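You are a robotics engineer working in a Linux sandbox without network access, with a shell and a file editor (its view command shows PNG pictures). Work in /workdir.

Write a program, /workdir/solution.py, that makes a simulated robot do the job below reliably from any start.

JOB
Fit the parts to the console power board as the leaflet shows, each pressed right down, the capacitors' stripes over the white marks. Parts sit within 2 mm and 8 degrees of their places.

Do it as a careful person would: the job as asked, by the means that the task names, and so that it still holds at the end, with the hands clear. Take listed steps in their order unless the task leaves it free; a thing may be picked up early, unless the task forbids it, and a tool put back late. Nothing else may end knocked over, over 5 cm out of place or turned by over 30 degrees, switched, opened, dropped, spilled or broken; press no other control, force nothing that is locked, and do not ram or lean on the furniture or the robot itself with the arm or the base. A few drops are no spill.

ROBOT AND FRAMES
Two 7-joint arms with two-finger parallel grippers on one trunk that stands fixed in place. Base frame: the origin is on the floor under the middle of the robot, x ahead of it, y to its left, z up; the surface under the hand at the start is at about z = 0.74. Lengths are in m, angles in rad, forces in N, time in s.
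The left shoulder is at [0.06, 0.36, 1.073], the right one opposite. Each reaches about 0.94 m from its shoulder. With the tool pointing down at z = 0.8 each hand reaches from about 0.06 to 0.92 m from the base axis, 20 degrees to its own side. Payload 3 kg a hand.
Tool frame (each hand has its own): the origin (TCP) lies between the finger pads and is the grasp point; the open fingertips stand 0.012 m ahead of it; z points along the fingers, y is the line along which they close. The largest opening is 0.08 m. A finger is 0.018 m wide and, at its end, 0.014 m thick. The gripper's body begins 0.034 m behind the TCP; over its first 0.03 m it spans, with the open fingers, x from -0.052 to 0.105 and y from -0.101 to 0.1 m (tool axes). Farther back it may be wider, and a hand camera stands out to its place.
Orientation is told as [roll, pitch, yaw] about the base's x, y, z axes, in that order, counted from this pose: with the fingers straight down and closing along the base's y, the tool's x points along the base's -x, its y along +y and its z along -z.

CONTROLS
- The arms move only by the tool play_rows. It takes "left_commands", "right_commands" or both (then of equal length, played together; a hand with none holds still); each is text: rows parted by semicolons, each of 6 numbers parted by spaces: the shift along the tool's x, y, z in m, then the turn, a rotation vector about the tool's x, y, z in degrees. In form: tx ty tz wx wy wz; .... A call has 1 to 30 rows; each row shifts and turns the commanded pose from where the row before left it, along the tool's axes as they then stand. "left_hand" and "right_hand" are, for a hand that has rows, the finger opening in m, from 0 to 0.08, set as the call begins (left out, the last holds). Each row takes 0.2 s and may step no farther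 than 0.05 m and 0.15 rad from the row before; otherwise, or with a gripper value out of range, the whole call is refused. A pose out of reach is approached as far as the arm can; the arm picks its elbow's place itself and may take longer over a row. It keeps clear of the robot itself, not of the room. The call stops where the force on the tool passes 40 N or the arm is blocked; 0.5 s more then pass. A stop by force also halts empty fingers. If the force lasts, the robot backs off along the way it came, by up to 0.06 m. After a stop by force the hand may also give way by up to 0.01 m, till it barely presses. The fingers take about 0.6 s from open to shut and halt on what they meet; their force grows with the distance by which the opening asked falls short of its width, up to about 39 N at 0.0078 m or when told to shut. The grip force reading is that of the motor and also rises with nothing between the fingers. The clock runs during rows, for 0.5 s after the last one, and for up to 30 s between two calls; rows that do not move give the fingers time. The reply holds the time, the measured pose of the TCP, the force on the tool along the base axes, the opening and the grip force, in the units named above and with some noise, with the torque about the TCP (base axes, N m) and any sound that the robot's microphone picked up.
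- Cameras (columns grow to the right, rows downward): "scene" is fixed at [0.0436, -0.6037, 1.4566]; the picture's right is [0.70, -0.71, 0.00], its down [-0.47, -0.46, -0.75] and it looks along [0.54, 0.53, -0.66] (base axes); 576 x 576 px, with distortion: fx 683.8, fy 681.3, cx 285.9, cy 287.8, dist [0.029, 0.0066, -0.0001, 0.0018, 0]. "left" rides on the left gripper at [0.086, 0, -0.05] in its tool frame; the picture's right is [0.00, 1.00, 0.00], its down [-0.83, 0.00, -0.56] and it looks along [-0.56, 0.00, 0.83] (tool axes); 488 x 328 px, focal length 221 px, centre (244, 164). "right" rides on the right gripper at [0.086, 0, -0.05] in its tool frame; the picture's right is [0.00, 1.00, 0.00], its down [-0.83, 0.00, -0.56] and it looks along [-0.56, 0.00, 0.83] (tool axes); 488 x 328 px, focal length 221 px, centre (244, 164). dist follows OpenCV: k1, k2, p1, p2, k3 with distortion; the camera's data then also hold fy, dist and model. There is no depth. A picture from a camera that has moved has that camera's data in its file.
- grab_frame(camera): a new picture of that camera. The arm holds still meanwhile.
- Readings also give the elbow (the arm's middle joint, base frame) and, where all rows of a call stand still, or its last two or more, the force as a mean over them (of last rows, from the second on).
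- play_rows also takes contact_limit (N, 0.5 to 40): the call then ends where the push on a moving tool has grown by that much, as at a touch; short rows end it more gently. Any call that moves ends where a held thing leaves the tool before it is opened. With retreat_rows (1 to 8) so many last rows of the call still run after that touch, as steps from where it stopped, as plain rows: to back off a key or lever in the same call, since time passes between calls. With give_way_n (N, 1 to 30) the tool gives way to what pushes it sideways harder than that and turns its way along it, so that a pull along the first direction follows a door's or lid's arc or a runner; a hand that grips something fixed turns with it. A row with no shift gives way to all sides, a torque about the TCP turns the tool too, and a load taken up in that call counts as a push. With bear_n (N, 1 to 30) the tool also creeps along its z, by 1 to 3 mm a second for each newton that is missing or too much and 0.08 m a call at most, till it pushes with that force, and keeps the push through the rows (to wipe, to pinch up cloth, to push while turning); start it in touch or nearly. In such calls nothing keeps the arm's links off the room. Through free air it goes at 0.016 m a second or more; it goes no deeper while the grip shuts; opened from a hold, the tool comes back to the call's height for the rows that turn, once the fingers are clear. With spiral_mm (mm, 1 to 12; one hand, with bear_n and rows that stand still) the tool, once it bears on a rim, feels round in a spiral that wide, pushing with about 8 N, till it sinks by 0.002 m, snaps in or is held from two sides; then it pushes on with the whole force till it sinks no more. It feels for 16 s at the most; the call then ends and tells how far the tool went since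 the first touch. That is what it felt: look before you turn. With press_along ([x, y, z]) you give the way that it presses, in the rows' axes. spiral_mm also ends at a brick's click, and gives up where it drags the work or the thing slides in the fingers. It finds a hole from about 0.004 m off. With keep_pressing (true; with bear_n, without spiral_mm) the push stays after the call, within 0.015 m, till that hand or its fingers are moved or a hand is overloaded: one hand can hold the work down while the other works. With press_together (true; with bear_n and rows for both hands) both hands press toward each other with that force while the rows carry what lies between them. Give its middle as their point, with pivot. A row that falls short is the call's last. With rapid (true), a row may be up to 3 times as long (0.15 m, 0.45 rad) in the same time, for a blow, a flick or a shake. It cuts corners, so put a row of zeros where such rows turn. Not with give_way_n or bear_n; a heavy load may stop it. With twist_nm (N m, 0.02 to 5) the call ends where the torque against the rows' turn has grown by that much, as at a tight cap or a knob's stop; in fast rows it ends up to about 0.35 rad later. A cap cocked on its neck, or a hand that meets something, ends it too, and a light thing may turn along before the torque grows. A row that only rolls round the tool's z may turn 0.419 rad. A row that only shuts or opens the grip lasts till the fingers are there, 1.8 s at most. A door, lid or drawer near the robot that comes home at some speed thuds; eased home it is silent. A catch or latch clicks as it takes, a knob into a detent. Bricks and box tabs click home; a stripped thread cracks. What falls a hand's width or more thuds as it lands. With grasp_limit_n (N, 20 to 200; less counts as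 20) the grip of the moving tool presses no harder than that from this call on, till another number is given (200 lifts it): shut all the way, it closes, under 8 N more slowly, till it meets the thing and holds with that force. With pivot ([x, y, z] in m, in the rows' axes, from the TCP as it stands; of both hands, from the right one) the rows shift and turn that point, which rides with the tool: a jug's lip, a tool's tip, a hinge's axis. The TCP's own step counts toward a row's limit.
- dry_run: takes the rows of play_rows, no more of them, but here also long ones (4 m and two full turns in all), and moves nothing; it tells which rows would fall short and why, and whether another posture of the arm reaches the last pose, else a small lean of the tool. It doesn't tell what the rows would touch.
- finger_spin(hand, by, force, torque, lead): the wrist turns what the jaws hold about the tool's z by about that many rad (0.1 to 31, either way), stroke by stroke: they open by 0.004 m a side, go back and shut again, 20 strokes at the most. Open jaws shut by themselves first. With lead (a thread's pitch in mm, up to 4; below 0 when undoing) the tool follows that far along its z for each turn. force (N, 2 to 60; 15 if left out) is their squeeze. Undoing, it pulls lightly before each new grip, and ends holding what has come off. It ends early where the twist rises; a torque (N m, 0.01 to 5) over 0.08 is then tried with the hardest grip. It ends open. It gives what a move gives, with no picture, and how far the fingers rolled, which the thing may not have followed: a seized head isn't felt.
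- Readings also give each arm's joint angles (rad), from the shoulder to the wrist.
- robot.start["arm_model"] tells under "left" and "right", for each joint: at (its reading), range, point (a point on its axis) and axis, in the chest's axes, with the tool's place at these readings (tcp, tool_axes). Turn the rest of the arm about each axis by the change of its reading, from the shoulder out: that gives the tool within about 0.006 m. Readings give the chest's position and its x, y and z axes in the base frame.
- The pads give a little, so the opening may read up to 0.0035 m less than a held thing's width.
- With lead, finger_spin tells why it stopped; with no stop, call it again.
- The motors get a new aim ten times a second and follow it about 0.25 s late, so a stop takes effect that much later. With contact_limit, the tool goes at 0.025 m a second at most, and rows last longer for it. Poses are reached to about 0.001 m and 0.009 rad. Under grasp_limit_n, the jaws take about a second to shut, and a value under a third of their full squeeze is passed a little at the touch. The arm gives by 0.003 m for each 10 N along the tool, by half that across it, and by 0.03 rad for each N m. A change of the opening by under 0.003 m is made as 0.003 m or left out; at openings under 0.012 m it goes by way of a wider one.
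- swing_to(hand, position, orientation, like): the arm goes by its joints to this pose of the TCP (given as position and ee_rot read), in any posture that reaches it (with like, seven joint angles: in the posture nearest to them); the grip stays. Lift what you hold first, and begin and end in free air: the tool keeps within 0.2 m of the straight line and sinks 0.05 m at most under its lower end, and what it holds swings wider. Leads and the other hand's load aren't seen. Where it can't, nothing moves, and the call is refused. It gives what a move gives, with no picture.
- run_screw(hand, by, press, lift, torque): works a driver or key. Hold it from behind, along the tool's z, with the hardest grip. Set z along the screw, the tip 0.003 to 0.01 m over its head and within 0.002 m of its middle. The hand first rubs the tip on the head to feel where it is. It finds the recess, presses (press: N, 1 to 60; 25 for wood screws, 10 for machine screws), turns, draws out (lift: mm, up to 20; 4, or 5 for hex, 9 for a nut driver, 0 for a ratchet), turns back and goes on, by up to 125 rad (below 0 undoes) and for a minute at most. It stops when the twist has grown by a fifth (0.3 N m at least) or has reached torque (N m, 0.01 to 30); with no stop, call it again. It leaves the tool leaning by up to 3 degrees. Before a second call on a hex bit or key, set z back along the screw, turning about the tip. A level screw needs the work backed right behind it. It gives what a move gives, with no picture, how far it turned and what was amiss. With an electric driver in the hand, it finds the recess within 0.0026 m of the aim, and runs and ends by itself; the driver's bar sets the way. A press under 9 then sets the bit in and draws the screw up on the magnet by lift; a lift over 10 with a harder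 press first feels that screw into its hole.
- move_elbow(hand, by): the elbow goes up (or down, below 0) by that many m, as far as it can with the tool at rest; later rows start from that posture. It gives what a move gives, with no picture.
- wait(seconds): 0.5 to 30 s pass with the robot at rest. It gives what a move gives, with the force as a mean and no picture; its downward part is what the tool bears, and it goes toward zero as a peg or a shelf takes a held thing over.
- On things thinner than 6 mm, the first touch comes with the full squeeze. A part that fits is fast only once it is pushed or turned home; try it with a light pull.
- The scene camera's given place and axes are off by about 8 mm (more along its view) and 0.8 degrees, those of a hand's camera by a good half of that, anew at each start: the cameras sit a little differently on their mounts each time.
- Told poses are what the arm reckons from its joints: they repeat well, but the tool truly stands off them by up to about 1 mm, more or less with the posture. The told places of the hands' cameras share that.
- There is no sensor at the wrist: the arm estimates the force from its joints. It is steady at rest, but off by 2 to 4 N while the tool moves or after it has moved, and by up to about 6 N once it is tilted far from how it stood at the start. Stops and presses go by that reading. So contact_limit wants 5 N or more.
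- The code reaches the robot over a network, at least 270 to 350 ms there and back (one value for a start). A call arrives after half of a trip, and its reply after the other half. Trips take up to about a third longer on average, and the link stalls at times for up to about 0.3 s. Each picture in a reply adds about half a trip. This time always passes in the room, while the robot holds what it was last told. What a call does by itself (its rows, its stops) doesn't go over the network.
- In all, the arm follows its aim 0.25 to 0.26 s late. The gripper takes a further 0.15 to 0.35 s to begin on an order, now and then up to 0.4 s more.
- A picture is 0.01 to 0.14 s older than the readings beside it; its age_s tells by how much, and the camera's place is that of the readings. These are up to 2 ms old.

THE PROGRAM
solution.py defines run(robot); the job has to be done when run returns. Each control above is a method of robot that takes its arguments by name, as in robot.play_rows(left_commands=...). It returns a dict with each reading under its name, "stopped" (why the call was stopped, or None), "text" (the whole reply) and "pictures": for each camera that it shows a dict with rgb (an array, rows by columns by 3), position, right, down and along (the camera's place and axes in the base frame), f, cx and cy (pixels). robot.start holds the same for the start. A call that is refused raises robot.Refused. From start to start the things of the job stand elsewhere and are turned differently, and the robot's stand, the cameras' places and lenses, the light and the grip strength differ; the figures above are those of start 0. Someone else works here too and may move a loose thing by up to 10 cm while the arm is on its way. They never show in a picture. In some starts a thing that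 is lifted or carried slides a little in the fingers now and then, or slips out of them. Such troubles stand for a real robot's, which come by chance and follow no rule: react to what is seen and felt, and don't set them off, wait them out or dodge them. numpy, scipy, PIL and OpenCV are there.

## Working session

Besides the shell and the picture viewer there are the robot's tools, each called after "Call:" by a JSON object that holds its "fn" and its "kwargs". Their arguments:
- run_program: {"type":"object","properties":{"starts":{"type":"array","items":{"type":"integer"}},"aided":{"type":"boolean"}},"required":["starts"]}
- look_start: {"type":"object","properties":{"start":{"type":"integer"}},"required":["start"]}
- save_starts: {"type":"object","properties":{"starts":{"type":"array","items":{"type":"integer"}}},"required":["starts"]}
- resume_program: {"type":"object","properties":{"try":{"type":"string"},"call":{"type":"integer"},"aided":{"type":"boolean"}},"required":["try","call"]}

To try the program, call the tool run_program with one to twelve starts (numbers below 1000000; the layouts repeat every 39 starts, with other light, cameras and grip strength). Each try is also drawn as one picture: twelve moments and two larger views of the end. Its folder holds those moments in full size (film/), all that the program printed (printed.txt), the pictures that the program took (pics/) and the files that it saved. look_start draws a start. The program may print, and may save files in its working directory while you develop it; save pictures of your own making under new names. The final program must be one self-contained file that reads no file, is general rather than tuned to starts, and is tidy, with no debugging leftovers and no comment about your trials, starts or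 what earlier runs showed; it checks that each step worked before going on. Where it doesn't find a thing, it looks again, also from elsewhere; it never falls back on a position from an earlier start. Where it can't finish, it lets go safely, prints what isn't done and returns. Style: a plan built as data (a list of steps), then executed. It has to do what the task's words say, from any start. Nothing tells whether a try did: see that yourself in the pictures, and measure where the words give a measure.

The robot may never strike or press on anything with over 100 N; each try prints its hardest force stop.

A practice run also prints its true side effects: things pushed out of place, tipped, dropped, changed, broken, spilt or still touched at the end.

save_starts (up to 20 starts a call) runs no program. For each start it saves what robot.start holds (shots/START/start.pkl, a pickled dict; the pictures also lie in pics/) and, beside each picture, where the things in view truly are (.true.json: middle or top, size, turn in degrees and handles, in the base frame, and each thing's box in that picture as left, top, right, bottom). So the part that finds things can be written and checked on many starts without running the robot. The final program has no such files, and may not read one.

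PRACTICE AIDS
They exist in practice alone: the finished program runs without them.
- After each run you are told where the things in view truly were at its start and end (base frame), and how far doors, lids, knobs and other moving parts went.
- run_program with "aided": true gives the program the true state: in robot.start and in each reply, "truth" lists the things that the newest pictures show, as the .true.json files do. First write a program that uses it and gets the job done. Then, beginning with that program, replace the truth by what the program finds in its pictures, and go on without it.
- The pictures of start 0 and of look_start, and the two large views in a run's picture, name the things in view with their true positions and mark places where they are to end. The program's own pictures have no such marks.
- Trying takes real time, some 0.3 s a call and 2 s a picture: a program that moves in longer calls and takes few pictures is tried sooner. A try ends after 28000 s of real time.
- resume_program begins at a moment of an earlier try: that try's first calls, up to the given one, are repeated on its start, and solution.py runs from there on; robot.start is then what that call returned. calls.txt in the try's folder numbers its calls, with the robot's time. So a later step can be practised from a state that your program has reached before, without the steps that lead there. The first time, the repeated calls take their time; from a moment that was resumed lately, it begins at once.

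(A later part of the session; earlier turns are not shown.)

```bash
cd /workdir && cat src/85_fitter.py src/99_run.py
```

```text
# ------------------------------------------------------------------------- handling the parts

TOUCH = 7.0                 # N, the least push that the arms tell from their own noise
PRESS = 25.0                # N, to push a part home
GIVE = 0.15 * MM            # by which an arm yields to each newton across its tool
HOVER = 36 * MM             # of a part's underside over the board, before it goes down
SHADE = 0.45                # how much darker than usual a part may show under a hand
MOST_MOVES = 30             # for one footprint
MOST_MISSES = 4             # with one hold on a part


def in_hand(arm, view):
    """A view in the frame of the tool that holds a part, with that hand's fingers hiding what they cover."""
    hidden = view.hidden if view.hand == arm.hand else np.maximum(view.hidden, finger_nearness(view, arm.tool, arm.opening))
    return replace(view, camera=inverse(arm.tool) @ view.camera, hidden=hidden, ground=None, dim=SHADE)


def grip_freedom(load):
    """How a part may sit between two flat pads: options for fitting it in the tool frame."""
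    spin = 15 if KINDS[load.name].round else 0.5
    return {"axes": frame(load.pose[:3, 2], np.cross(Y, load.pose[:3, 2])), "spread": (4, 2, 4, 0.5, 3, spin)}


def refitted_in_hand(load, views, tilts):
    """A held part as the views show it, which may have swung between the pads by about one of these angles."""
    def swung(angle):
        return replace(load, pose=pose(rotation=turn(Y, angle)) @ load.pose)

    options = [fitted_part(swung(angle), views, **grip_freedom(swung(angle))) for angle in tilts]
    return max(options, key=lambda part: part.gain - 0.5 * angle_between(part.pose, load.pose))


def held_grasp(arm):
    return Grasp(inverse(arm.load.pose), round(arm.span + 0.8 * MM, 4), 1.0)


class Fitter(Worker):
    """Takes the parts from the table, turns them over between the hands and presses them into the board."""

    def __init__(self, robot):
        super().__init__(robot)
        self.detours = 0            # how often a part was laid down again on the way to the present footprint
        self.surveys = 0

    def fit(self, place):
        """Work towards one footprint, move by move, until its part is home."""
        self.detours = self.setbacks = 0
        for arm in self.arms:
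            arm.mishaps = []
        for _ in range(MOST_MOVES):
            try:
                self.advance(Planner(self.bench, self.arms, place, SET_DOWN_COST * (1 + self.detours)))
            except Trouble as trouble:
                trace("TROUBLE", trouble)  # DBG
                self.setbacks += 1
                self.errand[0].mishaps.append(self.errand[1])
                for arm in self.arms:
                    arm.misses += 1
                self.recover()
            if place in self.bench.fitted:
                return
        raise Trouble(f"the {PLACES[place][0]} did not go into {place}")

    def advance(self, planner):
        """Make the move that the state of the hands calls for."""
        arm = next((arm for arm in self.arms if arm.load), None)
        if arm is None:
            parts = self.bench.candidates(planner.name)
            if self.rig.missing:
                return self.search_round()
            return self.fetch(planner, parts) if parts else self.search_table(planner.name)
        if arm.load.name == planner.name and arm.misses < MOST_MISSES:
            if seatings(self.bench, arm, planner.place, [held_grasp(arm)], 0.3 * MM):
                return self.insert(arm, planner.place)
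            taker = self.rig.other(arm)
            cost, giving, taking = best_pair([held_grasp(arm)], planner.finals[taker.hand], 1.8 * MM)
            meeting = meeting_pose(self.bench, arm, giving, taker, taking) if cost < planner.detour + 1.5 else None
            if meeting is not None:
                return self.hand_over(arm, meeting, taking, planner.finals[taker.hand])
        return self.set_down(arm, planner)

    def nearest_arm(self, point):
        return self.rig.arms["left" if point[1] > 0 else "right"]

    def search_round(self):
        """Look for a part round the point at which it went missing."""
        bench, (name, point), self.rig.missing = self.bench, self.rig.missing, None
        point, known = np.r_[point[:2], bench.tray[2, 3]], len(bench.candidates(name))
        trace("search round", name, point * 1e3)  # DBG
        views = self.look_around(self.nearest_arm(point), point, 0, (0.22, 0.28), 3)
        keep("search", views, bench=bench, name=name, point=point)  # DBG
        centre = apply(inverse(bench.tray), point)[:2]
        bench.discover(views, centre, (0.16, 0.16))
        if len(bench.candidates(name)) <= known:
            bench.comb(name, views, centre, (0.085, 0.085))

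    def search_table(self, name):
        """Map the whole table anew, each time from other sides, and comb it for a part that does not show."""
        bench, self.surveys = self.bench, self.surveys + 1
        trace("search table", name)  # DBG
        views = [view for arm in self.arms for view in self.survey(arm, (0, 40, -40)[self.surveys % 3])]
        bench.locate_leaflet(views)
        bench.locate_tray(views)
        views = [bench.backdrop(view) for view in views]
        views += self.look_around(self.nearest_arm(bench.board[:3, 3]), bench.board[:3, 3], 90 * (self.surveys % 2), (0.22, 0.28))
        keep("survey", views, bench=bench, name=name)  # DBG
        bench.loose = []
        bench.discover(views, *TABLE_REGION)
        for region in ((apply(inverse(bench.tray), bench.board[:3, 3])[:2], BOARD_HALF + 15 * MM), TABLE_REGION):
            if not bench.candidates(name):
                bench.comb(name, views, *region)

    def fetch(self, planner, parts):
        """Have a close look at the handiest of these parts, then pick it up or make room for that."""
        (_, arm, grasp), part = min(((planner.choose(part), part) for part in parts), key=lambda option: option[0][0])
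        point = part.middle
        yaw = yaw_and_lean(part.pose @ grasp.pose)[0] if grasp else 0
        views = self.look_around(arm or self.nearest_arm(point), point, yaw, (0.135, 0.18, 0.24))
        keep("review", views, before=part, bench=self.bench)  # DBG
        known = len(self.bench.candidates(planner.name))
        part = self.bench.review(views, part)
        if part is None:
            if len(self.bench.candidates(planner.name)) < known:
                self.rig.missing = planner.name, point
            raise Trouble("the part is not where it was")
        cost, arm, grasp = planner.choose(part)
        trace("fetch", planner.place, round(cost, 1), arm and arm.hand, grasp and (grasp.pose[:3, 3] * 1e3, grasp.pose[:3, 2], round(grasp.hold, 2), grasp.opening))  # DBG
        if cost > planner.detour + 3.5:
            effort, *way = planner.push(part)
            trace("  push would cost", round(effort, 1))  # DBG
            if effort < cost:
                return self.push(part, *way)
        if grasp is None:
            raise Trouble(f"the {part.name} cannot be got at")
        return self.pick(arm, part, grasp)

    def pick(self, arm, part, grasp):
        rig, bench = self.rig, self.bench
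        self.go(arm, part.pose @ grasp.pose @ pose(-APPROACH * Z), grasp.opening)
        view = replace(bench.backdrop(rig.look(arm)), dim=SHADE)
        if not part.planted and bench.best_views([view], part.middle):
            fresh = fitted_part(part, [view], spread=(3, 3, 0.3, 0.5, 0.5, 5), stages=(2, 1, 1, 0, 0))
            keep("hover", [view], before=part, after=fresh)  # DBG
            trace("  hover", (fresh.middle - part.middle) * 1e3, round(angle_between(fresh.pose, part.pose), 1), round(fresh.gain), round(fresh.share, 2))  # DBG
            if fresh.share > 0.4 * part.share and np.linalg.norm(fresh.middle - part.middle) < 4 * MM:
                part.pose = fresh.pose
            elif not arm.bad_luck(arm.tool):
                raise Trouble("the part has moved")
        try:
            self.close_in(arm, part.pose @ grasp.pose)
            slack = arm.force
            self.take_hold(arm, part, grasp)
            if part.planted:
                self.draw_out(arm, slack)
        except Trouble:
            self.let_go(arm, grasp.opening)
            raise
        bench.loose.remove(part)
        rig.slide(arm, shifted(arm.aim, 0.055 * Z))

    def draw_out(self, arm, slack):
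        """Ease a part's pins out of a pad: yield to any side load since the force was `slack`, then feel for a drag."""
        load = np.clip((arm.force - slack) * (1, 1, 0), -20, 20)
        self.rig.play(arm, [shifted(arm.aim, GIVE * load), shifted(arm.aim, GIVE * load + 5 * MM * Z)])
        trace("  draw out", load, arm.force - slack)  # DBG
        if arm.force[2] - slack[2] < -10:
            raise Trouble("the part is stuck in its pad")

    def close_in(self, arm, goal):
        """Bring open fingers round a part, feeling for anything in their way."""
        self.rig.slide(arm, goal @ pose(-24 * MM * Z))
        self.rig.settle(arm, goal @ pose(-24 * MM * Z))
        reply = self.rig.play(arm, straight(arm.aim, goal, 0.005), contact_limit=TOUCH)
        trace("  close in", to_vector(inverse(goal) @ arm.tool)[:3] * 1e3)  # DBG
        if not reply["stopped"]:
            self.rig.settle(arm, goal)
        if distance(arm.tool, goal) > 2.5 * MM:
            raise Trouble("the fingers met something on their way")

    def take_hold(self, arm, part, grasp):
        """Shut the fingers and make sure that the part is between them."""
        self.rig.grip(arm, 0.0)
        trace("  grip", round(arm.opening * 1e3, 1), "of", grasp.width * 1e3)  # DBG
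        if not 0.6 * grasp.width - 1 * MM < arm.opening < grasp.width + 3 * MM:
            raise Trouble("the fingers did not meet the part")
        x, _, z = (inverse(arm.tool) @ part.pose @ grasp.pose)[:3, 3]
        arm.load = replace(part, pose=pose((x, 0, z)) @ inverse(grasp.pose), planted=False)
        arm.span, arm.misses = arm.opening, 0

    def let_go(self, arm, opening):
        """Open the fingers this far and draw them back."""
        arm.load = None
        self.rig.grip(arm, opening)
        self.rig.slide(arm, arm.aim @ pose(-APPROACH * Z))

    def measure(self, arm, before, views):
        """Bring what was known of a held part up to date from views in its holder's frame."""
        part = refitted_in_hand(before, views, (0, 20, -20))
        arm.load = best_way_round(part, views, **grip_freedom(part))
        part = arm.load  # DBG
        trace("  measure", to_vector(part.pose @ inverse(before.pose))[3:] * 57.3, (part.middle - before.middle) * 1e3, round(part.gain), round(part.share, 2))  # DBG
        keep("measure", views, before=before, after=part, tool=arm.tool, opening=arm.opening, hand=arm.hand)  # DBG

    def hand_over(self, giver, meeting, taking, choices):
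        """Pass a part to the other hand, which takes it from its top."""
        rig, taker = self.rig, self.rig.other(giver)
        trace("meet", apply(inverse(self.bench.tray), (meeting @ taking.pose)[:3, 3]) * 1e3)  # DBG
        self.go(giver, meeting @ inverse(giver.load.pose))
        ready = meeting @ taking.pose @ pose(-APPROACH * Z)
        asides = [ready @ pose((0, side * 0.045, -0.01)) for side in (1, -1)]
        room = gaps(HAND_BODY + finger_solids(OPEN), asides, giver.solids().at(giver.tool) + self.bench.obstacles(), 0.06)
        views = []
        for stop in (asides[np.argmax(room)], ready):
            self.travel(taker, stop, taking.opening)
            views.append(in_hand(giver, rig.look(taker, False)))
        self.measure(giver, giver.load, views)
        part_pose = giver.tool @ giver.load.pose
        choices = [grasp for grasp in choices if angle_between(part_pose @ grasp.pose, taker.aim) < 50]
        _, _, taking = best_pair([held_grasp(giver)], within_reach(taker, choices, part_pose), 1.2 * MM)
        if taking is None:
            raise Trouble("the part sits otherwise in the fingers than was planned")
        goal = part_pose @ taking.pose
        trace("hand over", taking.pose[:3, 3] * 1e3, taking.pose[:3, 1], round(taking.hold, 2))  # DBG
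        self.travel(taker, goal @ pose(-APPROACH * Z), taking.opening)
        try:
            self.close_in(taker, goal)
            self.take_hold(taker, replace(giver.load, pose=part_pose), taking)
        except Trouble:
            self.let_go(taker, taking.opening)
            raise
        self.let_go(giver, max(giver.span + 8 * MM, NARROWEST))

    def inspect(self, arm):
        """Show a held part to the other hand's camera from two sides, and from more while it is in doubt."""
        viewer, side, before = self.rig.other(arm), arm.side, arm.load
        height = KINDS[before.name].size[2] * MM
        rotation, sight = turn(X, 52 * side) @ pointing(-75 * side), turn(X, 40 * side) @ -Z
        turns = [turn(X, -50 * side) @ pointing(yaw * side) for yaw in (-40, 40, 140, 95, -90)]
        for spot, _ in handling_spots(self.bench, before.name):
            point = spot + 0.12 * Z
            post = pose(point - (0.105 + 0.7 * height) * sight - rotation @ CAMERA_PLACE, rotation)
            stances = [pose(point - R @ apply(before.pose, 0.3 * height * Z), R) for R in turns]
            stances = [T for T in stances if arm.strain_at(T) < 0.8 and gaps(arm.solids(), T, self.bench.obstacles())[0] > 8 * MM]
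            if len(stances) > 2 and viewer.strain_at(post) < 0.8 and gaps(viewer.solids(), post, self.bench.obstacles())[0] > 8 * MM:
                break
        else:
            raise Trouble("there is no room to look at the part")
        trace("inspect", apply(inverse(self.bench.tray), point) * 1e3, len(stances))  # DBG
        self.go(arm, stances[0])
        self.travel(viewer, post, OPEN)
        views = [in_hand(arm, self.rig.look(viewer, False))]
        for stance in stances[1:]:
            if (path := self.route(arm, stance)) is not None:
                self.rig.move(arm, path)
                views.append(in_hand(arm, self.rig.look(viewer, False)))
                self.measure(arm, before, views)
                if min(arm.load.end_lead, arm.load.spin_lead) >= SURE and arm.load.credible:
                    return

    def has_slid(self, arm, view):
        """Whether the holder's own picture shows the part elsewhere in the fingers than it is thought to be."""
        own, load = in_hand(arm, view), arm.load
        part = refitted_in_hand(load, [own], (0,))
        before, after = (own.project(apply(T, KINDS[load.name].shape.corners))[0] for T in (load.pose, part.pose))
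        shift = np.linalg.norm(np.mean(after - before, 0))
        keep("slide", [own], before=load, after=part, tool=arm.tool)  # DBG
        trace("  slide", round(shift, 1), (part.middle - load.middle) * 1e3, to_vector(part.pose @ inverse(load.pose))[3:] * 57.3, round(part.share, 2))  # DBG
        return shift > 5.5 or angle_between(part.pose, load.pose) > 7 or not part.credible

    def insert(self, arm, place):
        """Set the held part on its footprint and press it home."""
        rig, bench = self.rig, self.bench
        checked = arm.misses > 0 or arm.load.spin_lead < SURE
        if checked:
            self.inspect(arm)
        ways = seatings(bench, arm, place, [held_grasp(arm)], 0.3 * MM)
        if not ways:
            raise Trouble("the part sits otherwise in the fingers than was planned")
        grasp, seat = ways[0]
        seat, hover = inverse(bench.board) @ seat, shifted(seat @ grasp.pose, HOVER * Z)
        self.go(arm, hover)
        view = rig.look(arm, False)
        if self.has_slid(arm, view) and not checked:
            raise Trouble("the part has slid in the fingers")
        if not self.track_board(arm, view):
            self.find_board_again(arm)
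            self.go(arm, shifted(bench.board @ seat @ grasp.pose, HOVER * Z))
        if not self.press_home(arm, bench.board @ seat @ grasp.pose):
            rig.slide(arm, shifted(arm.aim, HOVER * Z))
            raise Trouble("the pins did not find their holes")
        bench.fitted.append(place)
        self.let_go(arm, grasp.opening)
        view = rig.look(arm)
        self.track_board(arm, view)
        keep("seated", [view], before=Part(PLACES[place][0], bench.board @ seat), bench=bench)  # DBG
        trace("FITTED", place)  # DBG

    def press_home(self, arm, goal):
        """Lower the held part until the tool is at its goal, feeling for the holes; tell whether it snapped in."""
        rig = self.rig
        rig.slide(arm, shifted(goal, 26 * MM * Z))
        rig.settle(arm, shifted(goal, 26 * MM * Z))
        if not rig.play(arm, straight(arm.aim, shifted(goal, 9 * MM * Z), 0.005), contact_limit=TOUCH)["stopped"]:
            rig.settle(arm, shifted(goal, 8.5 * MM * Z))
        trace("  above", (arm.tool[:3, 3] - goal[:3, 3]) * 1e3)  # DBG
        if arm.tool[2, 3] - goal[2, 3] > 14 * MM:
            return False
        reply = rig.play(arm, [arm.aim] * 3, bear_n=PRESS, spiral_mm=4, press_along=list(-arm.aim[2, :3]))
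        trace("  pressed", (arm.tool[:3, 3] - goal[:3, 3]) * 1e3, arm.force)  # DBG
        if "snap" not in reply["text"] and arm.tool[2, 3] - goal[2, 3] < 5 * MM:
            reply = rig.play(arm, [arm.aim] * 15, bear_n=PRESS + 5, press_along=list(-arm.aim[2, :3]))
            trace("  pressed again", (arm.tool[:3, 3] - goal[:3, 3]) * 1e3, arm.force)  # DBG
        return "snap" in reply["text"]

    def track_board(self, arm, view):
        """Follow the board in a view that the held part may partly block; False if it is not where it was."""
        view = self.bench.backdrop(view)
        if arm.load:
            local = inverse(view.camera) @ arm.tool @ arm.load.pose
            held = draw(KINDS[arm.load.name].shape, local, view.lens, (0, 0, *view.hidden.shape[::-1]))[1]
            view.hidden = np.maximum(view.hidden, held)
        keep("footprint", [view], bench=self.bench)  # DBG
        return self.bench.track_board(view)

    def find_board_again(self, arm):
        """Look at the board from higher up, and follow it if it has been moved."""
        bench, before = self.bench, self.bench.board
        views = [self.look_from(arm, viewpoint(before[:3, 3], 0.22, pointing(yaw, 10))) for yaw in (30, -30)]
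        views = [view for view in views if view]
        if views:
            bench.locate_board(views)
            trace("board again", to_vector(inverse(before) @ bench.board) * 1e3)  # DBG
            keep("board", views, bench=bench, old=before)  # DBG
            if distance(before, bench.board) < 3 * MM and angle_between(before, bench.board) < 1.5:
                bench.board = before

    def set_down(self, arm, planner):
        """Lay the held part on a free patch of the mat, turned so that it is easy to take again."""
        bench, load = self.bench, arm.load
        body, obstacles, middle = part_solids(load.name), bench.obstacles(), KINDS[load.name].middle
        spots = [(u, v) for v in (-0.1, -0.075, -0.03, 0.02) for u in np.arange(-0.29, 0.3, 0.029)]
        spots = [apply(bench.tray, (*spot, 0)) for spot in sorted(spots, key=lambda spot: -spot[1] + 0.3 * abs(spot[0]))]
        spots = [spot for spot in spots if gaps(solid(34, 34, (1, 60), round=True), pose(spot), obstacles)[0] > 0]
        options = []
        for spot, pitch, yaw in itertools.product(spots[:10:2], resting_pitches(load), (0, 90, -90, 45, -45, 180)):
            lying = pose(rotation=pointing(yaw, pitch)) @ load.pose
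            for limit in (50, 40, 30, 20):
                held = pose(rotation=pointing(yaw, np.clip(pitch, -limit, limit)))
                goal, rest = (shifted(T, spot - (*apply(posed, middle)[:2], body.at(posed).extent(Z)[0]))
                              for T, posed in ((held, held @ load.pose), (lying, lying)))
                hand = HAND_BODY + finger_solids(min(arm.span + 16 * MM, OPEN), arm.span)
                if gaps(hand, shifted(goal, 2 * MM * Z), obstacles)[0] > 0 and gaps(HAND_BODY, goal, obstacles)[0] > 5 * MM:
                    cost = 0.05 * max(0.0, abs(pitch) - limit) + arm.strain_at(goal) + 2 * arm.bad_luck(goal)
                    options += [(cost, goal, Part(load.name, rest, share=1.0))] if np.isfinite(cost) else []
                    break
        if not options:
            raise Trouble("there is no free place to lay the part")
        options = sorted(options, key=lambda option: option[0])[:8]
        if planner and load.name == planner.name:
            options.sort(key=lambda option: option[0] + planner.choose(option[2])[0])
        cost, goal, part = options[0]
        trace("set down", round(cost, 1), apply(inverse(bench.tray), part.middle) * 1e3, yaw_and_lean(goal))  # DBG
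        self.go(arm, shifted(goal, 0.04 * Z))
        self.rig.slide(arm, shifted(goal, 0.012 * Z))
        self.rig.play(arm, straight(arm.aim, goal, 0.004) + [goal], contact_limit=TOUCH)
        bench.loose.append(part)
        self.detours += 1
        self.let_go(arm, min(arm.span + 16 * MM, OPEN))

    def push(self, part, arm, start, opening, shift):
        """Shove a part that the fingers cannot get round to a freer place."""
        trace("push", arm.hand, shift * 1e3, yaw_and_lean(start), opening)  # DBG
        self.go(arm, start @ pose(-APPROACH * Z), opening)
        try:
            self.close_in(arm, start)
            goal = shifted(start, shift * (1 + 4 * MM / np.linalg.norm(shift)))
            self.rig.play(arm, straight(arm.aim, goal, 0.004), contact_limit=TOUCH + 3)
            part.pose = shifted(part.pose, shift + arm.tool[:3, 3] - goal[:3, 3])
            self.rig.slide(arm, between(arm.aim, start, 0.1))
        finally:
            self.rig.slide(arm, arm.aim @ pose(-APPROACH * Z))

    def stand_clear(self):
        """Lay down whatever a hand still holds, and take both hands away."""
        for arm in self.arms:
            for _ in range(3):
                with suppress(Trouble):
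                    if arm.load:
                        self.set_down(arm, None)
                self.recover()
        for arm in sorted(self.arms, key=lambda arm: -arm.tool[2, 3]):
            self.park(arm)


# ----------------------------------------------------------------------------------- the plan

PLAN = [
    ("fit", "J2"), ("fit", "J1"),
    ("fit", "C1"), ("fit", "RV1"),
    ("fit", "D1"),
    ("fit", "L1"),
    ("fit", "T1"),
    ("fit", "C5"), ("fit", "C4"), ("fit", "C6"),
    ("fit", "Q1"),
    ("fit", "C2"), ("fit", "C3"),
    ("stand_clear",),
]


def run(robot):
    fitter = Fitter(robot)
    try:
        fitter.get_bearings()
    except Trouble as trouble:
        print(f"Nothing is fitted: {trouble}.")
        return
    for skill, *arguments in PLAN:
        try:
            getattr(fitter, skill)(*arguments)
        except Trouble as trouble:
            print(f"Not done: {trouble}.")
            trace("GAVE UP", trouble)  # DBG
```

```bash
cd /workdir && cat src/75_grasps.py src/80_work.py
```

```text
# ---------------------------------------------------------------------------- choosing grasps

TIP = 12 * MM
NARROWEST = 13 * MM                         # the gripper takes a detour to any opening below this
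PICK_PLAYS = ((7 * MM, 0.0), (5 * MM, 0.15), (3 * MM, 0.5), (2 * MM, 1.2))    # room beside each finger, and its cost
SEAT_PLAYS = ((5 * MM, 0.0), (3.5 * MM, 0.15), (2.2 * MM, 0.5))
SET_DOWN_COST = 2.5
PUSHING_TIPS = ((0.0, (-14.4, 14.4)), (OPEN, (40, 54.4)), (OPEN, (-54.4, -40)))    # both shut, or either one
APPROACH = 45 * MM                          # the last, straight stretch of the way to a grasp


@dataclass(eq=False)
class Grasp:
    """A way to hold a part: the tool's pose in the part's frame."""
    pose: np.ndarray
    width: float
    hold: float                 # from 0 to 1, how much of the pads bears on the part
    cost: float = 0.0
    opening: float = OPEN       # before it is taken, or after it is let go


class Flat:
    """A pair of opposite sides of a part: a frame midway between them, whose y is the closing direction."""

    def __init__(self, extents, rotation, cost=0.0):
        self.half = extents.reach(rotation.T)[0]
        self.frame = pose(extents.centres[0], rotation)
        self.width = round(2 * self.half[1], 4)
        self.cost = cost

    def grasps(self, directions, points):
        """Grasps with the fingers at these angles from straight down the part, and these grasp points (x, z)."""
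        poses = np.array([pose((x, 0, z), turn(Y, angle) @ FINGERS_DOWN) for angle, (x, z) in zip(directions, points)])
        return [Grasp(self.frame @ T, self.width, hold, self.cost) for T, hold in zip(poses, self.hold(poses))]

    def hold(self, poses):
        """How well pads at these poses in this frame cover the sides, if they come down a little amiss."""
        steps = (np.arange(12) + 0.5) / 6 - 1
        points = np.array([(x, 0, z) for x in steps * self.half[0] for z in steps * self.half[2]])
        x, _, z = np.moveaxis((points - poses[:, None, :3, 3]) @ poses[:, :3, :3], -1, 0) / MM
        inside = np.clip(np.minimum(6.5 - np.abs(x), np.minimum(9.5 - z, z + 6)) / 2 + 0.5, 0, 1)
        area = 4 * self.half[0] * self.half[2] / MM ** 2
        return np.minimum(inside.mean(1) * area / min(110, 0.42 * area), 1)


def side_flat(kind, angle):
    rotation = turn(Z, angle)
    if kind.round:
        return Flat(solid(1, kind.size[0] / 2, (1, kind.size[2])).at(pose(rotation=rotation)), rotation)
    extents = solid(*kind.flats[round(angle / 90 + 1) % 2])
    return Flat(extents, rotation, 0.4 * (extents.reach(rotation.T)[0, 0] < 4 * MM))


def side_flats(kind):
    return [side_flat(kind, angle) for angle in range(0, 360, 15 if kind.round else 90)]


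@cache
def top_grasps(name):
    """Grasps from the top of a part, upright or leaning a little."""
    grasps = []
    for flat in side_flats(KINDS[name]):
        for lean in (0, 20, -20):
            back = turn(Y, lean)[[0, 2], 2]
            points = [(0, flat.half[2] - cover * MM + 3 * MM) + 9 * MM * back for cover in np.arange(4.5, 19.1, 1.5)]
            for grasp in flat.grasps([lean] * len(points), points):
                grasp.cost += 2.5 * (1 - grasp.hold) + 3 * (grasp.hold < 0.35) + 0.05 * abs(lean) + 4 * grasp.pose[2, 3]
                grasps += [grasp] if grasp.hold > 0.15 else []
    return grasps


def table_grasps(part, shallow=False):
    """Grasps that come down on a part as it lies; `shallow` ones take it with the very tips of the fingers."""
    kind, down = KINDS[part.name], -part.pose[2, :3]
    flats = side_flats(kind)
    if kind.round and abs(down[2]) < 0.9:
        rolls = (0, 6, -6, 12, -12) if shallow else (0, 10, -10)
        flats = [side_flat(kind, np.degrees(np.arctan2(down[1], down[0])) + roll + half) for roll in rolls for half in (0, 180)]
    grasps = []
    for flat in flats:
        x, y, z = down @ flat.frame[:3, :3]
        if abs(y) > 0.5:
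            continue
        plumb = np.degrees(np.arctan2(-x, -z))
        square = 90 * round(plumb / 90)
        across, along = (flat.half[[0, 2]] if square % 180 == 0 else flat.half[[2, 0]])
        sideways, back = turn(Y, square)[[0, 2]][:, [0, 2]].T
        beyond = across + (1 if shallow else 4) * MM
        offsets = np.arange(-beyond, beyond + 0.1 * MM, 1.5 * MM) if square % 180 else np.arange(-2, 3) * 3 * MM
        if kind.round and square % 180 == 0:
            offsets = [0.0]
        if along < 2 * MM:
            depths = np.array([4.5, 3.5, 2.5, 1.5, 0.5, -0.5, -1.5] if shallow else [8, 6, 4.5, 3]) * MM
        else:
            depths = np.array([7, 6, 5, 4, 3, 2] if shallow else [17, 14, 12, 10.5, 9, 7.5, 6, 4.5, 3.5]) * MM
            depths = depths[depths < max(2 * along, 9 * MM)] - along
        for lean in (0, 12, -12, 24, -24, 36, -36):
            if abs(square + lean - plumb) > 40:
                continue
            shaft = 9 * MM * turn(Y, square + lean)[[0, 2], 2]
            choices = list(itertools.product(offsets, depths))
            points = [offset * sideways + (3 * MM - depth) * back + shaft for offset, depth in choices]
            for grasp, (offset, depth) in zip(flat.grasps([square + lean] * len(points), points), choices):
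                grasp.cost += (1.2 * (1 - grasp.hold) + 0.012 * abs(lean) + 0.008 * abs(square + lean - plumb) + 2 * abs(y)
                               + (0 if square % 180 else 60 * abs(offset)))
                grasp.cost += shallow * (2 + 300 * (depths[0] - depth) + 150 * max(0.0, abs(offset) - across + 6 * MM))
                grasps += [grasp] if shallow or grasp.hold > 0.22 else []
    return grasps


def with_room(grasps, part_pose, obstacles, plays, margin=1.4 * MM):
    """Those grasps for which the hand has room at a pose of the part, each with the opening that there is room for."""
    kept = []
    for width in {grasp.width for grasp in grasps}:
        group = [grasp for grasp in grasps if grasp.width == width]
        poses = part_pose @ np.array([grasp.pose for grasp in group])
        body = gaps(HAND_BODY, poses, obstacles, 10 * MM)
        left = np.flatnonzero(body > margin + 2.6 * MM)
        for play, cost in plays:
            opening = max(width + 2 * play, NARROWEST)
            fingers = finger_solids(opening, width, max(0.5 * play - 1.5 * MM, 0.0))
            free = gaps(fingers, poses[left], obstacles, 2 * MM) > margin
            kept += [replace(group[i], cost=group[i].cost + cost + 80 * (10 * MM - body[i]), opening=opening) for i in left[free]]
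            left = left[~free]
    return sorted(kept, key=lambda grasp: grasp.cost)


def within_reach(arm, grasps, part_pose):
    """The grasps that an arm can reach, and leave upward, with the strain added to their cost."""
    strains, kept = {}, []
    for grasp in grasps:
        T = part_pose @ grasp.pose
        key = tuple(np.round(T[:3, :3], 2).ravel())
        if key not in strains:
            strains[key] = max(arm.strain_at(shifted(T, lift * Z)) for lift in (-5 * MM, 0.06)) + 0.5 * arm.bad_luck(T)
        kept += [replace(grasp, cost=grasp.cost + 1.5 * strains[key])] if np.isfinite(strains[key]) else []
    return sorted(kept, key=lambda grasp: grasp.cost)


def seats(bench, place):
    """The poses in which a part is right on its footprint."""
    halves = (0, 180) if KINDS[PLACES[place][0]].either_way else (0,)
    return [bench.seat(place) @ pose(rotation=turn(Z, half)) for half in halves]


def seatings(bench, arm, place, grasps, margin=1.4 * MM):
    """The ways in which an arm can set a part on its footprint with these grasps: (grasp, seat), best first."""
    upright = [grasp for grasp in grasps if grasp.pose[2, 2] < -0.87 + 30 * (1.4 * MM - margin)]
    obstacles = bench.obstacles(*bench.candidates(PLACES[place][0]))
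    ways = [(grasp, seat) for seat in seats(bench, place)
            for grasp in within_reach(arm, with_room(upright, seat, obstacles, SEAT_PLAYS, margin), seat)]
    return sorted(ways, key=lambda way: way[0].cost)


def best_pair(giving, taking, margin):
    """The cheapest grasps of two hands on one part that leave each other room: (cost, giving, taking)."""
    best = (np.inf, None, None)
    giving = [grasp for grasp in giving if grasp.pose[2, 2] > -0.5 and abs(grasp.pose[2, 1]) < 0.5]
    for width in {grasp.width for grasp in giving}:
        group = [grasp for grasp in giving if grasp.width == width]
        poses, costs = np.array([grasp.pose for grasp in group]), np.array([grasp.cost for grasp in group])
        fingers = finger_solids(max(width + 7 * MM, NARROWEST), width)
        for second in taking:
            left = np.flatnonzero(costs + second.cost < best[0])
            opening = max(second.width + 8 * MM, NARROWEST)
            other = finger_solids(opening, second.width).at(second.pose)
            left = left[gaps(fingers[[0, 3]], poses[left], other[[0, 3]], 2 * margin) > margin][:60]
            other += HAND_BODY.at(second.pose)
            left = left[gaps(fingers, poses[left], other, 2 * margin) > margin]
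            left = left[gaps(HAND_BODY, poses[left], other, 3 * margin) > 2 * margin]
            if len(left):
                best = (costs[left[0]] + second.cost, group[left[0]], replace(second, opening=opening))
    return best


def push_headings(part):
    """The headings in which a part may be shoved, each with its cost: a can goes best along its axis."""
    x, y, _ = [axis for axis in part.pose[:3, :3].T if abs(axis[2]) < 0.75][-1]
    rolls = KINDS[part.name].round and abs(part.pose[2, 2]) < 0.75
    costs = (0, 3, 4, 3) if rolls else (0, 1, 0, 1)
    return sorted(((np.degrees(np.arctan2(y, x)) + 45 * i, costs[i % 4]) for i in range(8)), key=lambda way: way[1])


def pushers(part, heading, opening, sides):
    """Tool poses that put a fingertip, which spans these sides, just behind a part; and their costs."""
    direction, across = turn(Z, heading)[:, :2].T
    body = part_solids(part.name).at(part.pose)
    (floor, top), rear = body.extent(Z), body.extent(direction)[0]
    heights = [height for height in floor + np.array([2, 7, 11.5, 13]) * MM if height < top - 2.5 * MM]
    poses, costs = [], []
    for quarter, lean, roll in itertools.product(range(0, 360, 90), (0, -15, -30, 15, 30), (0, 15, -15)):
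        rotation = turn(across, lean) @ turn(direction, roll) @ pointing(heading + quarter)
        tip = solid(8.8, sides, (8, 12)).at(pose(rotation=rotation))
        for height, aside in itertools.product(heights, np.array([0, 3.5, -3.5, 6.5, -6.5]) * MM):
            poses.append(pose(direction * (rear - 4 * MM - tip.extent(direction)[1]) + Z * (height - tip.extent(Z)[0])
                              + across * (across @ (part.middle - tip.centres[0]) + aside), rotation))
            costs.append(0.02 * abs(lean) + 0.03 * abs(roll) + 150 * abs(aside) + 60 * (height - floor) + 4 * opening)
    free = gaps(HAND_BODY + finger_solids(opening), poses, body, 3 * MM) > 1.5 * MM
    return np.array(poses)[free], np.array(costs)[free]


class Planner:
    """Chooses the hand and the grasp with which to take a part for one footprint."""

    def __init__(self, bench, arms, place, detour):
        self.bench, self.arms, self.place = bench, arms, place
        self.name = PLACES[place][0]
        self.detour = detour                # the cost of laying the part down and taking it anew
        self.finals = {arm.hand: [grasp for grasp, _ in seatings(bench, arm, place, top_grasps(self.name))] for arm in arms}

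    def choose(self, part):
        """The cheapest way to begin: (cost, arm, grasp); the cost is infinite if the part cannot be taken."""
        obstacles = self.bench.obstacles(part)
        best = self.best_of(with_room(table_grasps(part), part.pose, obstacles, PICK_PLAYS), part)
        if best[0] > self.detour + 2:
            tight = with_room(table_grasps(part, True), part.pose, obstacles, PICK_PLAYS, 0.0)
            best = min(best, self.best_of(tight, part), key=lambda option: option[0])
        return best

    def best_of(self, roomy, part):
        options = [(np.inf, None, None)]
        for arm in self.arms:
            grasps = within_reach(arm, roomy, part.pose)
            if not grasps:
                continue
            options.append((self.detour + grasps[0].cost, arm, grasps[0]))
            keen = [replace(grasp, cost=grasp.cost + 1.3 * (1 - grasp.hold) + 2.5 * np.hypot(*grasp.pose[:2, 2]))
                    for grasp in grasps]
            for direct, _ in seatings(self.bench, arm, self.place, keen)[:1]:
                options.append((direct.cost, arm, next(grasp for grasp in grasps if grasp.pose is direct.pose)))
            cost, giving, _ = best_pair(grasps, self.finals[OTHER[arm.hand]], 2.6 * MM)
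            options.append((cost, arm, giving))
        return min(options, key=lambda option: option[0])

    def push(self, part):
        """The best way to shove a part to where it can be taken: (cost, arm, tool pose, opening, shift)."""
        obstacles, body = self.bench.obstacles(part), part_solids(part.name)
        floor, raised = body.at(part.pose).extent(Z)[0], shifted(part.pose, 2 * MM * Z)
        tightest = min(0.0, gaps(body, raised, obstacles)[0]) - 1 * MM
        best = (np.inf, None, None, None, None)
        for heading, penalty in push_headings(part):
            ways = {opening_and_sides: pushers(part, heading, *opening_and_sides) for opening_and_sides in PUSHING_TIPS}
            for step in range(23):
                shift = step * 5 * MM * turn(Z, heading) @ X
                if (penalty + 0.1 * step > best[0] or gaps(body, shifted(raised, shift), obstacles)[0] < tightest
                        or (step and not self.bench.is_safe(part.middle + shift, floor))):
                    break
                for key, (poses, costs) in ways.items():
                    free = gaps(HAND_BODY + finger_solids(key[0]), pose(shift) @ poses, obstacles, 3 * MM) > 2 * MM
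                    ways[key] = poses[free], costs[free]
                left = [(cost, T, key[0]) for key, way in ways.items() for T, cost in zip(*way)]
                if step % 3 == 1 and step > 1:
                    for (cost, T, opening), arm in itertools.product(sorted(left, key=lambda way: way[0]), self.arms):
                        if (strain := arm.strain_at(T) + arm.strain_at(shifted(T, shift))) < 1.5:
                            cost += penalty + 0.1 * step + strain + self.cost(part, shifted(part.pose, shift))
                            best = min(best, (cost, arm, T, opening, shift), key=lambda option: option[0])
                            break
        return best

    def cost(self, part, T):
        """What it would cost to take a part if it lay at another pose."""
        home, part.pose = part.pose, T
        cost = self.choose(part)[0]
        part.pose = home
        return cost


def handling_spots(bench, name):
    """Points of the mat over which to handle a part, with their costs; what can roll is safest among the pads."""
    rolls = name == "disc varistor" or KINDS[name].round
    spots = [((0.0, -0.06), 1.0 if rolls else 0.0)]
    spots += [((u, v), cost) for u in (-0.185, 0.185) for v, cost in ((0.04, 0.25 - 0.25 * rolls), (-0.02, 0.3))]
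    points = [(apply(bench.tray, (*spot, 0)), cost) for spot, cost in spots]
    return sorted(((point, cost + abs(point[1])) for point, cost in points), key=lambda item: item[1])


def meeting_pose(bench, giver, giving, taker, taking):
    """A pose of a part in the air at which two arms can hold it with these grasps, or None."""
    inward, outward = giving.pose[:3, 2], taking.pose[:3, 2]
    across, down = outward - inward, outward + inward
    ups = [-down] if np.linalg.norm(down) > 0.7 else [turn(across / np.linalg.norm(across), angle) @ taking.pose[:3, 0]
                                                      for angle in range(0, 360, 45)]
    tilts = sorted(itertools.product((0, 20, -20), (0, -25, 15), (0, 25, -25)), key=lambda tilt: np.abs(tilt).sum())
    heights = np.array([0.07, 0.085, 0.10, 0.12, 0.15, 0.18])
    stops = [(arm, grasp.pose @ pose(-back * Z)) for arm, grasp in ((giver, giving), (taker, taking)) for back in (0, APPROACH)]
    hands = (HAND_BODY + finger_solids(taking.opening)).at([stop for _, stop in stops])
    obstacles, best = bench.obstacles(), (np.inf, None)
    for (spot, risk), (roll, pitch, swing), up in itertools.product(handling_spots(bench, giver.load.name), tilts, ups):
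        penalty = risk + 0.004 * (abs(roll) + abs(pitch) + abs(swing))
        if penalty >= best[0]:
            continue
        rotation = turn(Z, swing) @ turn(Y, pitch) @ turn(X, roll) @ frame(giver.side * Y, Z) @ frame(across, up).T
        poses = [pose(spot + height * Z - rotation @ taking.pose[:3, 3], rotation) for height in heights]
        wrists = heights - heights[0] - spot[2] + min(apply(poses[0] @ stop, -0.21 * Z)[2] for _, stop in stops)
        costs = penalty + 7 * (heights - heights[0]) + 3 * np.maximum(0.0, 0.23 - wrists)
        costs[(wrists < 0.17) | (gaps(hands, poses, obstacles) < 15 * MM)] = np.inf
        cost, T = costs.min(), poses[np.argmin(costs)]
        for arm, stop in stops:
            cost += 0.5 * arm.strain_at(T @ stop) + 0.2 * arm.bad_luck(T @ stop) if cost < best[0] else np.inf
        best = min(best, (cost, T), key=lambda option: option[0])
    return best[1]


def resting_pitches(load):
    """Pitches of the tool at which a held part would rest on the table: on its side, or on pins that stand wide."""
    axis = load.pose[:3, 2]
    sides = [sign * np.cross(Y, axis) for sign in (1, -1)]
    sides += [-axis] if np.ptp(KINDS[load.name].pins, axis=0).min() > 12 else []
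    return sorted((np.degrees(np.arctan2(-x, z)) for x, _, z in sides if z > -0.2), key=abs)

# ----------------------------------------------------------------------- travelling and looking

# Views of the board for calibrating a camera: pitch and yaw of the tool, and distance.
CALIBRATION_VIEWS = ((0, 0, 0.21), (12, 70, 0.17), (5, 0, 0.14), (12, -70, 0.17), (25, 0, 0.19))
# Views that cover the table: camera place beside the tray's middle, pitch of the tool.
SURVEY_VIEWS = {
    "left": ((0.0, 0.0, 12), (-0.17, 0.0, 12), (-0.34, 0.02, 12), (-0.34, -0.13, 25), (-0.17, -0.13, 25)),
    "right": ((0.0, -0.13, 25), (0.17, -0.13, 25), (0.34, -0.13, 25), (0.34, 0.02, 12), (0.17, 0.0, 12)),
}
TABLE_REGION = ((0.0, 0.04), (0.456, 0.22))
FINGER_BIAS = np.array([0.9, 0.0, -0.1]) * MM


class Worker:
    """Moves the hands about the bench without touching anything, and keeps track of what is on it."""

    def __init__(self, robot):
        self.rig = Rig(robot)
        self.arms = list(self.rig.arms.values())
        self.bench = None
        self.errand = None          # the arm that travelled last, and its goal
        self.setbacks = 0           # moves that went wrong on the way to the present footprint

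    def route(self, arm, goal, opening=None):
        """A path to a pose that keeps clear of everything, or None."""
        start, body, other = arm.aim, arm.solids(), self.rig.other(arm)
        if opening is not None:
            body += finger_solids(max(opening, arm.opening), min(opening, arm.opening))
        groups = [other.solids().at(other.tool)] + ([self.bench.obstacles()] if self.bench else [])
        rooms = [np.clip(gaps(body, [start, goal], group).min() - 1 * MM, -5 * MM, 20 * MM) for group in groups]
        detours = [()]
        if self.bench:
            table, front = self.bench.tray[2, 3], self.bench.tray[0, 3] - 0.03
            for height in (table + 0.10, table + 0.17):
                up, down = (shifted(T, max(0.0, height - T[2, 3]) * Z) for T in (start, goal))
                back, forth = (shifted(T, min(0.0, front - T[0, 3]) * X) for T in (up, down))
                detours += [(down,), (up,), (up, down), (up, forth, down), (up, back, down), (up, back, forth, down)]
            out, lead = (T @ pose(-0.07 * Z) for T in (start, goal))
            hub = pose((max(0.5, front), 0.2 * arm.side, table + 0.22), pointing())
            detours += [(out,), (lead,), (out, lead), (hub,), (hub, lead), (out, hub), (out, hub, lead), (up, hub, down)]
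        tried = set()
        for share, corners in itertools.product((1.0, 0.4), detours):
            path, joints, last = [], arm.joints, start
            for corner in (*corners, goal):
                if distance(last, corner) < 1e-6 and angle_between(last, corner) < 0.01:
                    continue
                plain = [(0, yaw_change(last, corner), joints)] if share < 1 else []
                for _, yaw, joints in arm.ways_round(joints, last, corner) or plain:
                    fine = sweep(last, corner, yaw, 0.012, 6)
                    if all(gaps(body, fine, group).min() >= min(room, share * room) for group, room in zip(groups, rooms)):
                        path += [*sweep(last, corner, yaw), corner]
                        last = corner
                        break
                else:
                    break
            else:
                path = path[:-1] or [goal]
                outline = np.round(path, 3).tobytes()
                if outline not in tried and self.rig.can_follow(arm, path):
                    return path
                tried.add(outline)
        return None

    def go(self, arm, goal, opening=None):
        """Travel to a pose in free air; the other hand, if empty, first gets out of the way."""
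        other = self.rig.other(arm)
        if not other.load and (other.side * (other.tool[1, 3] - goal[1, 3]) < 0.36 or other.side * other.tool[1, 3] < 0.2):
            self.park(other)
        if abs(arm.joints[2]) > (1.5 if arm.load else 1.1):
            self.park(arm)
        self.travel(arm, goal, opening)

    def park(self, arm):
        if distance(arm.tool, arm.park) > 0.02:
            self.travel(arm, arm.park, None if arm.load else OPEN)
        self.rig.unwind(arm)

    def travel(self, arm, goal, opening=None):
        self.errand = arm, goal
        path = self.route(arm, goal, opening)
        if path is None:
            raise Trouble(f"no clear way for the {arm.hand} hand")
        self.rig.move(arm, path, opening)

    def recover(self):
        """Get both hands up into free air."""
        for arm in self.arms:
            if self.bench and gaps(arm.solids(), arm.tool, self.bench.obstacles())[0] < 10 * MM:
                with suppress(Trouble):
                    self.rig.play(arm, straight(arm.aim, shifted(arm.aim, 0.05 * Z), 0.01))

    def look_from(self, arm, goal):
        """A picture from a pose, or None if the hand cannot get there."""
        if np.isinf(arm.strain_at(goal)):
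            return None
        if self.bench and gaps(arm.solids() + finger_solids(OPEN), goal, self.bench.obstacles())[0] < 12 * MM:
            return None
        load = arm.load
        try:
            self.go(arm, goal, None if load else OPEN)
        except Trouble as trouble:
            trace("  no view:", trouble)  # DBG
            if arm.load is not load:
                raise
            self.recover()
            return None
        return self.rig.look(arm)

    def look_around(self, arm, point, yaw, distances, count=2):
        """Pictures of a point from different sides, as near to either side of this yaw as there is room."""
        views, sights = [], []
        first = 1 if nearest_turn(yaw_and_lean(arm.aim)[0], yaw) > yaw else -1
        offsets = (55, -55, 30, -30, 90, -90, 0, 130, -130, 180)
        viewers = [arm] if arm.load else [arm, self.rig.other(arm)]
        for apart, viewer, away, aside, offset in itertools.product((27, 15), viewers, distances, (0, 0.4, -0.4), offsets):
            rotation = pointing(yaw + first * offset + 17 * (self.setbacks % 4))
            goal = viewpoint(point + aside * away * rotation[:, 1], away, rotation)
            sight = apply(goal, CAMERA_PLACE) - point
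            sight /= np.linalg.norm(sight)
            if len(views) == count or len(sights) == count + 3:
                break
            if all(sight @ taken < np.cos(np.radians(apart)) for taken in sights) and (view := self.look_from(viewer, goal)):
                views += self.bench.best_views([self.bench.backdrop(view)], point)
                sights.append(sight)
        return views

    def survey(self, arm, yaw=0):
        """Pictures of this arm's half of the table."""
        views = [self.look_from(arm, viewpoint(apply(self.bench.tray, (u, v, 0.25)), 0, pointing(yaw, pitch)))
                 for u, v, pitch in SURVEY_VIEWS[arm.hand]]
        return [view for view in views if view]

    def find_board(self):
        """Search for the board, from one place after another."""
        for x, y in ((0.42, 0.0), (0.36, -0.2), (0.36, 0.2), (0.46, 0.0)):
            arm = self.rig.arms["left" if y >= 0 else "right"]
            view = self.look_from(arm, pose((x, y, 1.0), pointing()))
            if view:
                board, score = search_board(view, 0.765)
                if score > 0.35 and (sighting := sight_board(view, board)):
                    position, x_axis = sighting[2][:3, 3], sighting[2][:3, 0]
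                    return pose((*position[:2], board[2, 3]), frame(Z, x_axis))
        raise Trouble("the board is nowhere to be seen")

    def get_bearings(self):
        """Find the board, calibrate the cameras on it and map the table."""
        for arm in self.arms:
            self.rig.move(arm, straight(arm.aim, shifted(arm.aim, (min(0.0, 0.45 - arm.aim[0, 3]), 0, 0.02))))
        self.bench = Bench(self.find_board())
        board = self.bench.board
        close, wide = [], []
        for arm in self.arms:
            close += [self.look_from(arm, viewpoint(apply(board, (0, -0.01, 0)), away, pointing(yaw, pitch)))
                      for pitch, yaw, away in CALIBRATION_VIEWS]
            wide += self.survey(arm)
        self.take_stock([view for view in close if view], wide)

    def take_stock(self, close, wide):
        board = self.bench.board
        sightings = [(view, *sighting[:2]) for view in close + wide[::3] if (sighting := sight_board(view, board))]
        for arm in self.arms:
            if sum(view.hand == arm.hand for view, _, _ in sightings) < 2:
                raise Trouble(f"the {arm.hand} camera did not make out the board")
            arm.card = mat_colour([view for view in close + wide if view.hand == arm.hand])
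            _state["cards"][arm.hand] = arm.card  # DBG
        for view in close + wide:
            view.colours = balanced(view.rgb, self.rig.arms[view.hand].card, True)
        fingers, told = {}, {arm.hand: arm.eye for arm in self.arms}
        for _ in range(2):
            board, eyes, offsets = calibrate(sightings, board, told, fingers)
            fingers = fingers or {hand: grasp_point([view for view in close if view.hand == hand], eyes[hand]) for hand in HANDS}
        for arm in self.arms:
            arm.eye, arm.offset = eyes[arm.hand], offsets[arm.hand]
            arm.tool = arm.aim = shifted(arm.tool, arm.offset)
        for view in close + wide:
            view.tool = shifted(view.tool, offsets[view.hand])
            view.camera = view.tool @ eyes[view.hand]
            view.hidden = finger_nearness(view, view.tool, view.opening)
        trace("board", board[:3, 3] * 1e3, np.degrees(to_vector(board)[3:]), len(sightings), [(to_vector(inverse(told[h]) @ eyes[h]) * 1e3, offsets[h] * 1e3) for h in HANDS])  # DBG
        self.bench = Bench(pose(board[:3, 3], frame(Z, board[:3, 0])))
        self.bench.locate_tray(wide)
        self.bench.locate_leaflet(wide)
        trace("tray", to_vector(inverse(board) @ self.bench.tray) * 1e3, "leaflet", to_vector(inverse(board) @ self.bench.leaflet) * 1e3)  # DBG
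        self.bench.discover([self.bench.backdrop(view) for view in close + wide], *TABLE_REGION)


def grasp_point(views, eye):
    """Where a hand's fingers show its grasp point to be, in the frame of its camera."""
    seen = []
    for view in views:
        bare = replace(view, camera=eye, hidden=np.zeros_like(view.hidden))
        T, _ = fit_shape(finger_shape(view.opening), np.eye(4), [bare], (3, 3, 3, 0.01, 0.01, 0.01), stages=(2, 2, 1, 1, 0, 0))
        seen.append(apply(inverse(eye) @ T, -FINGER_BIAS))
    return np.median(seen, 0)
```

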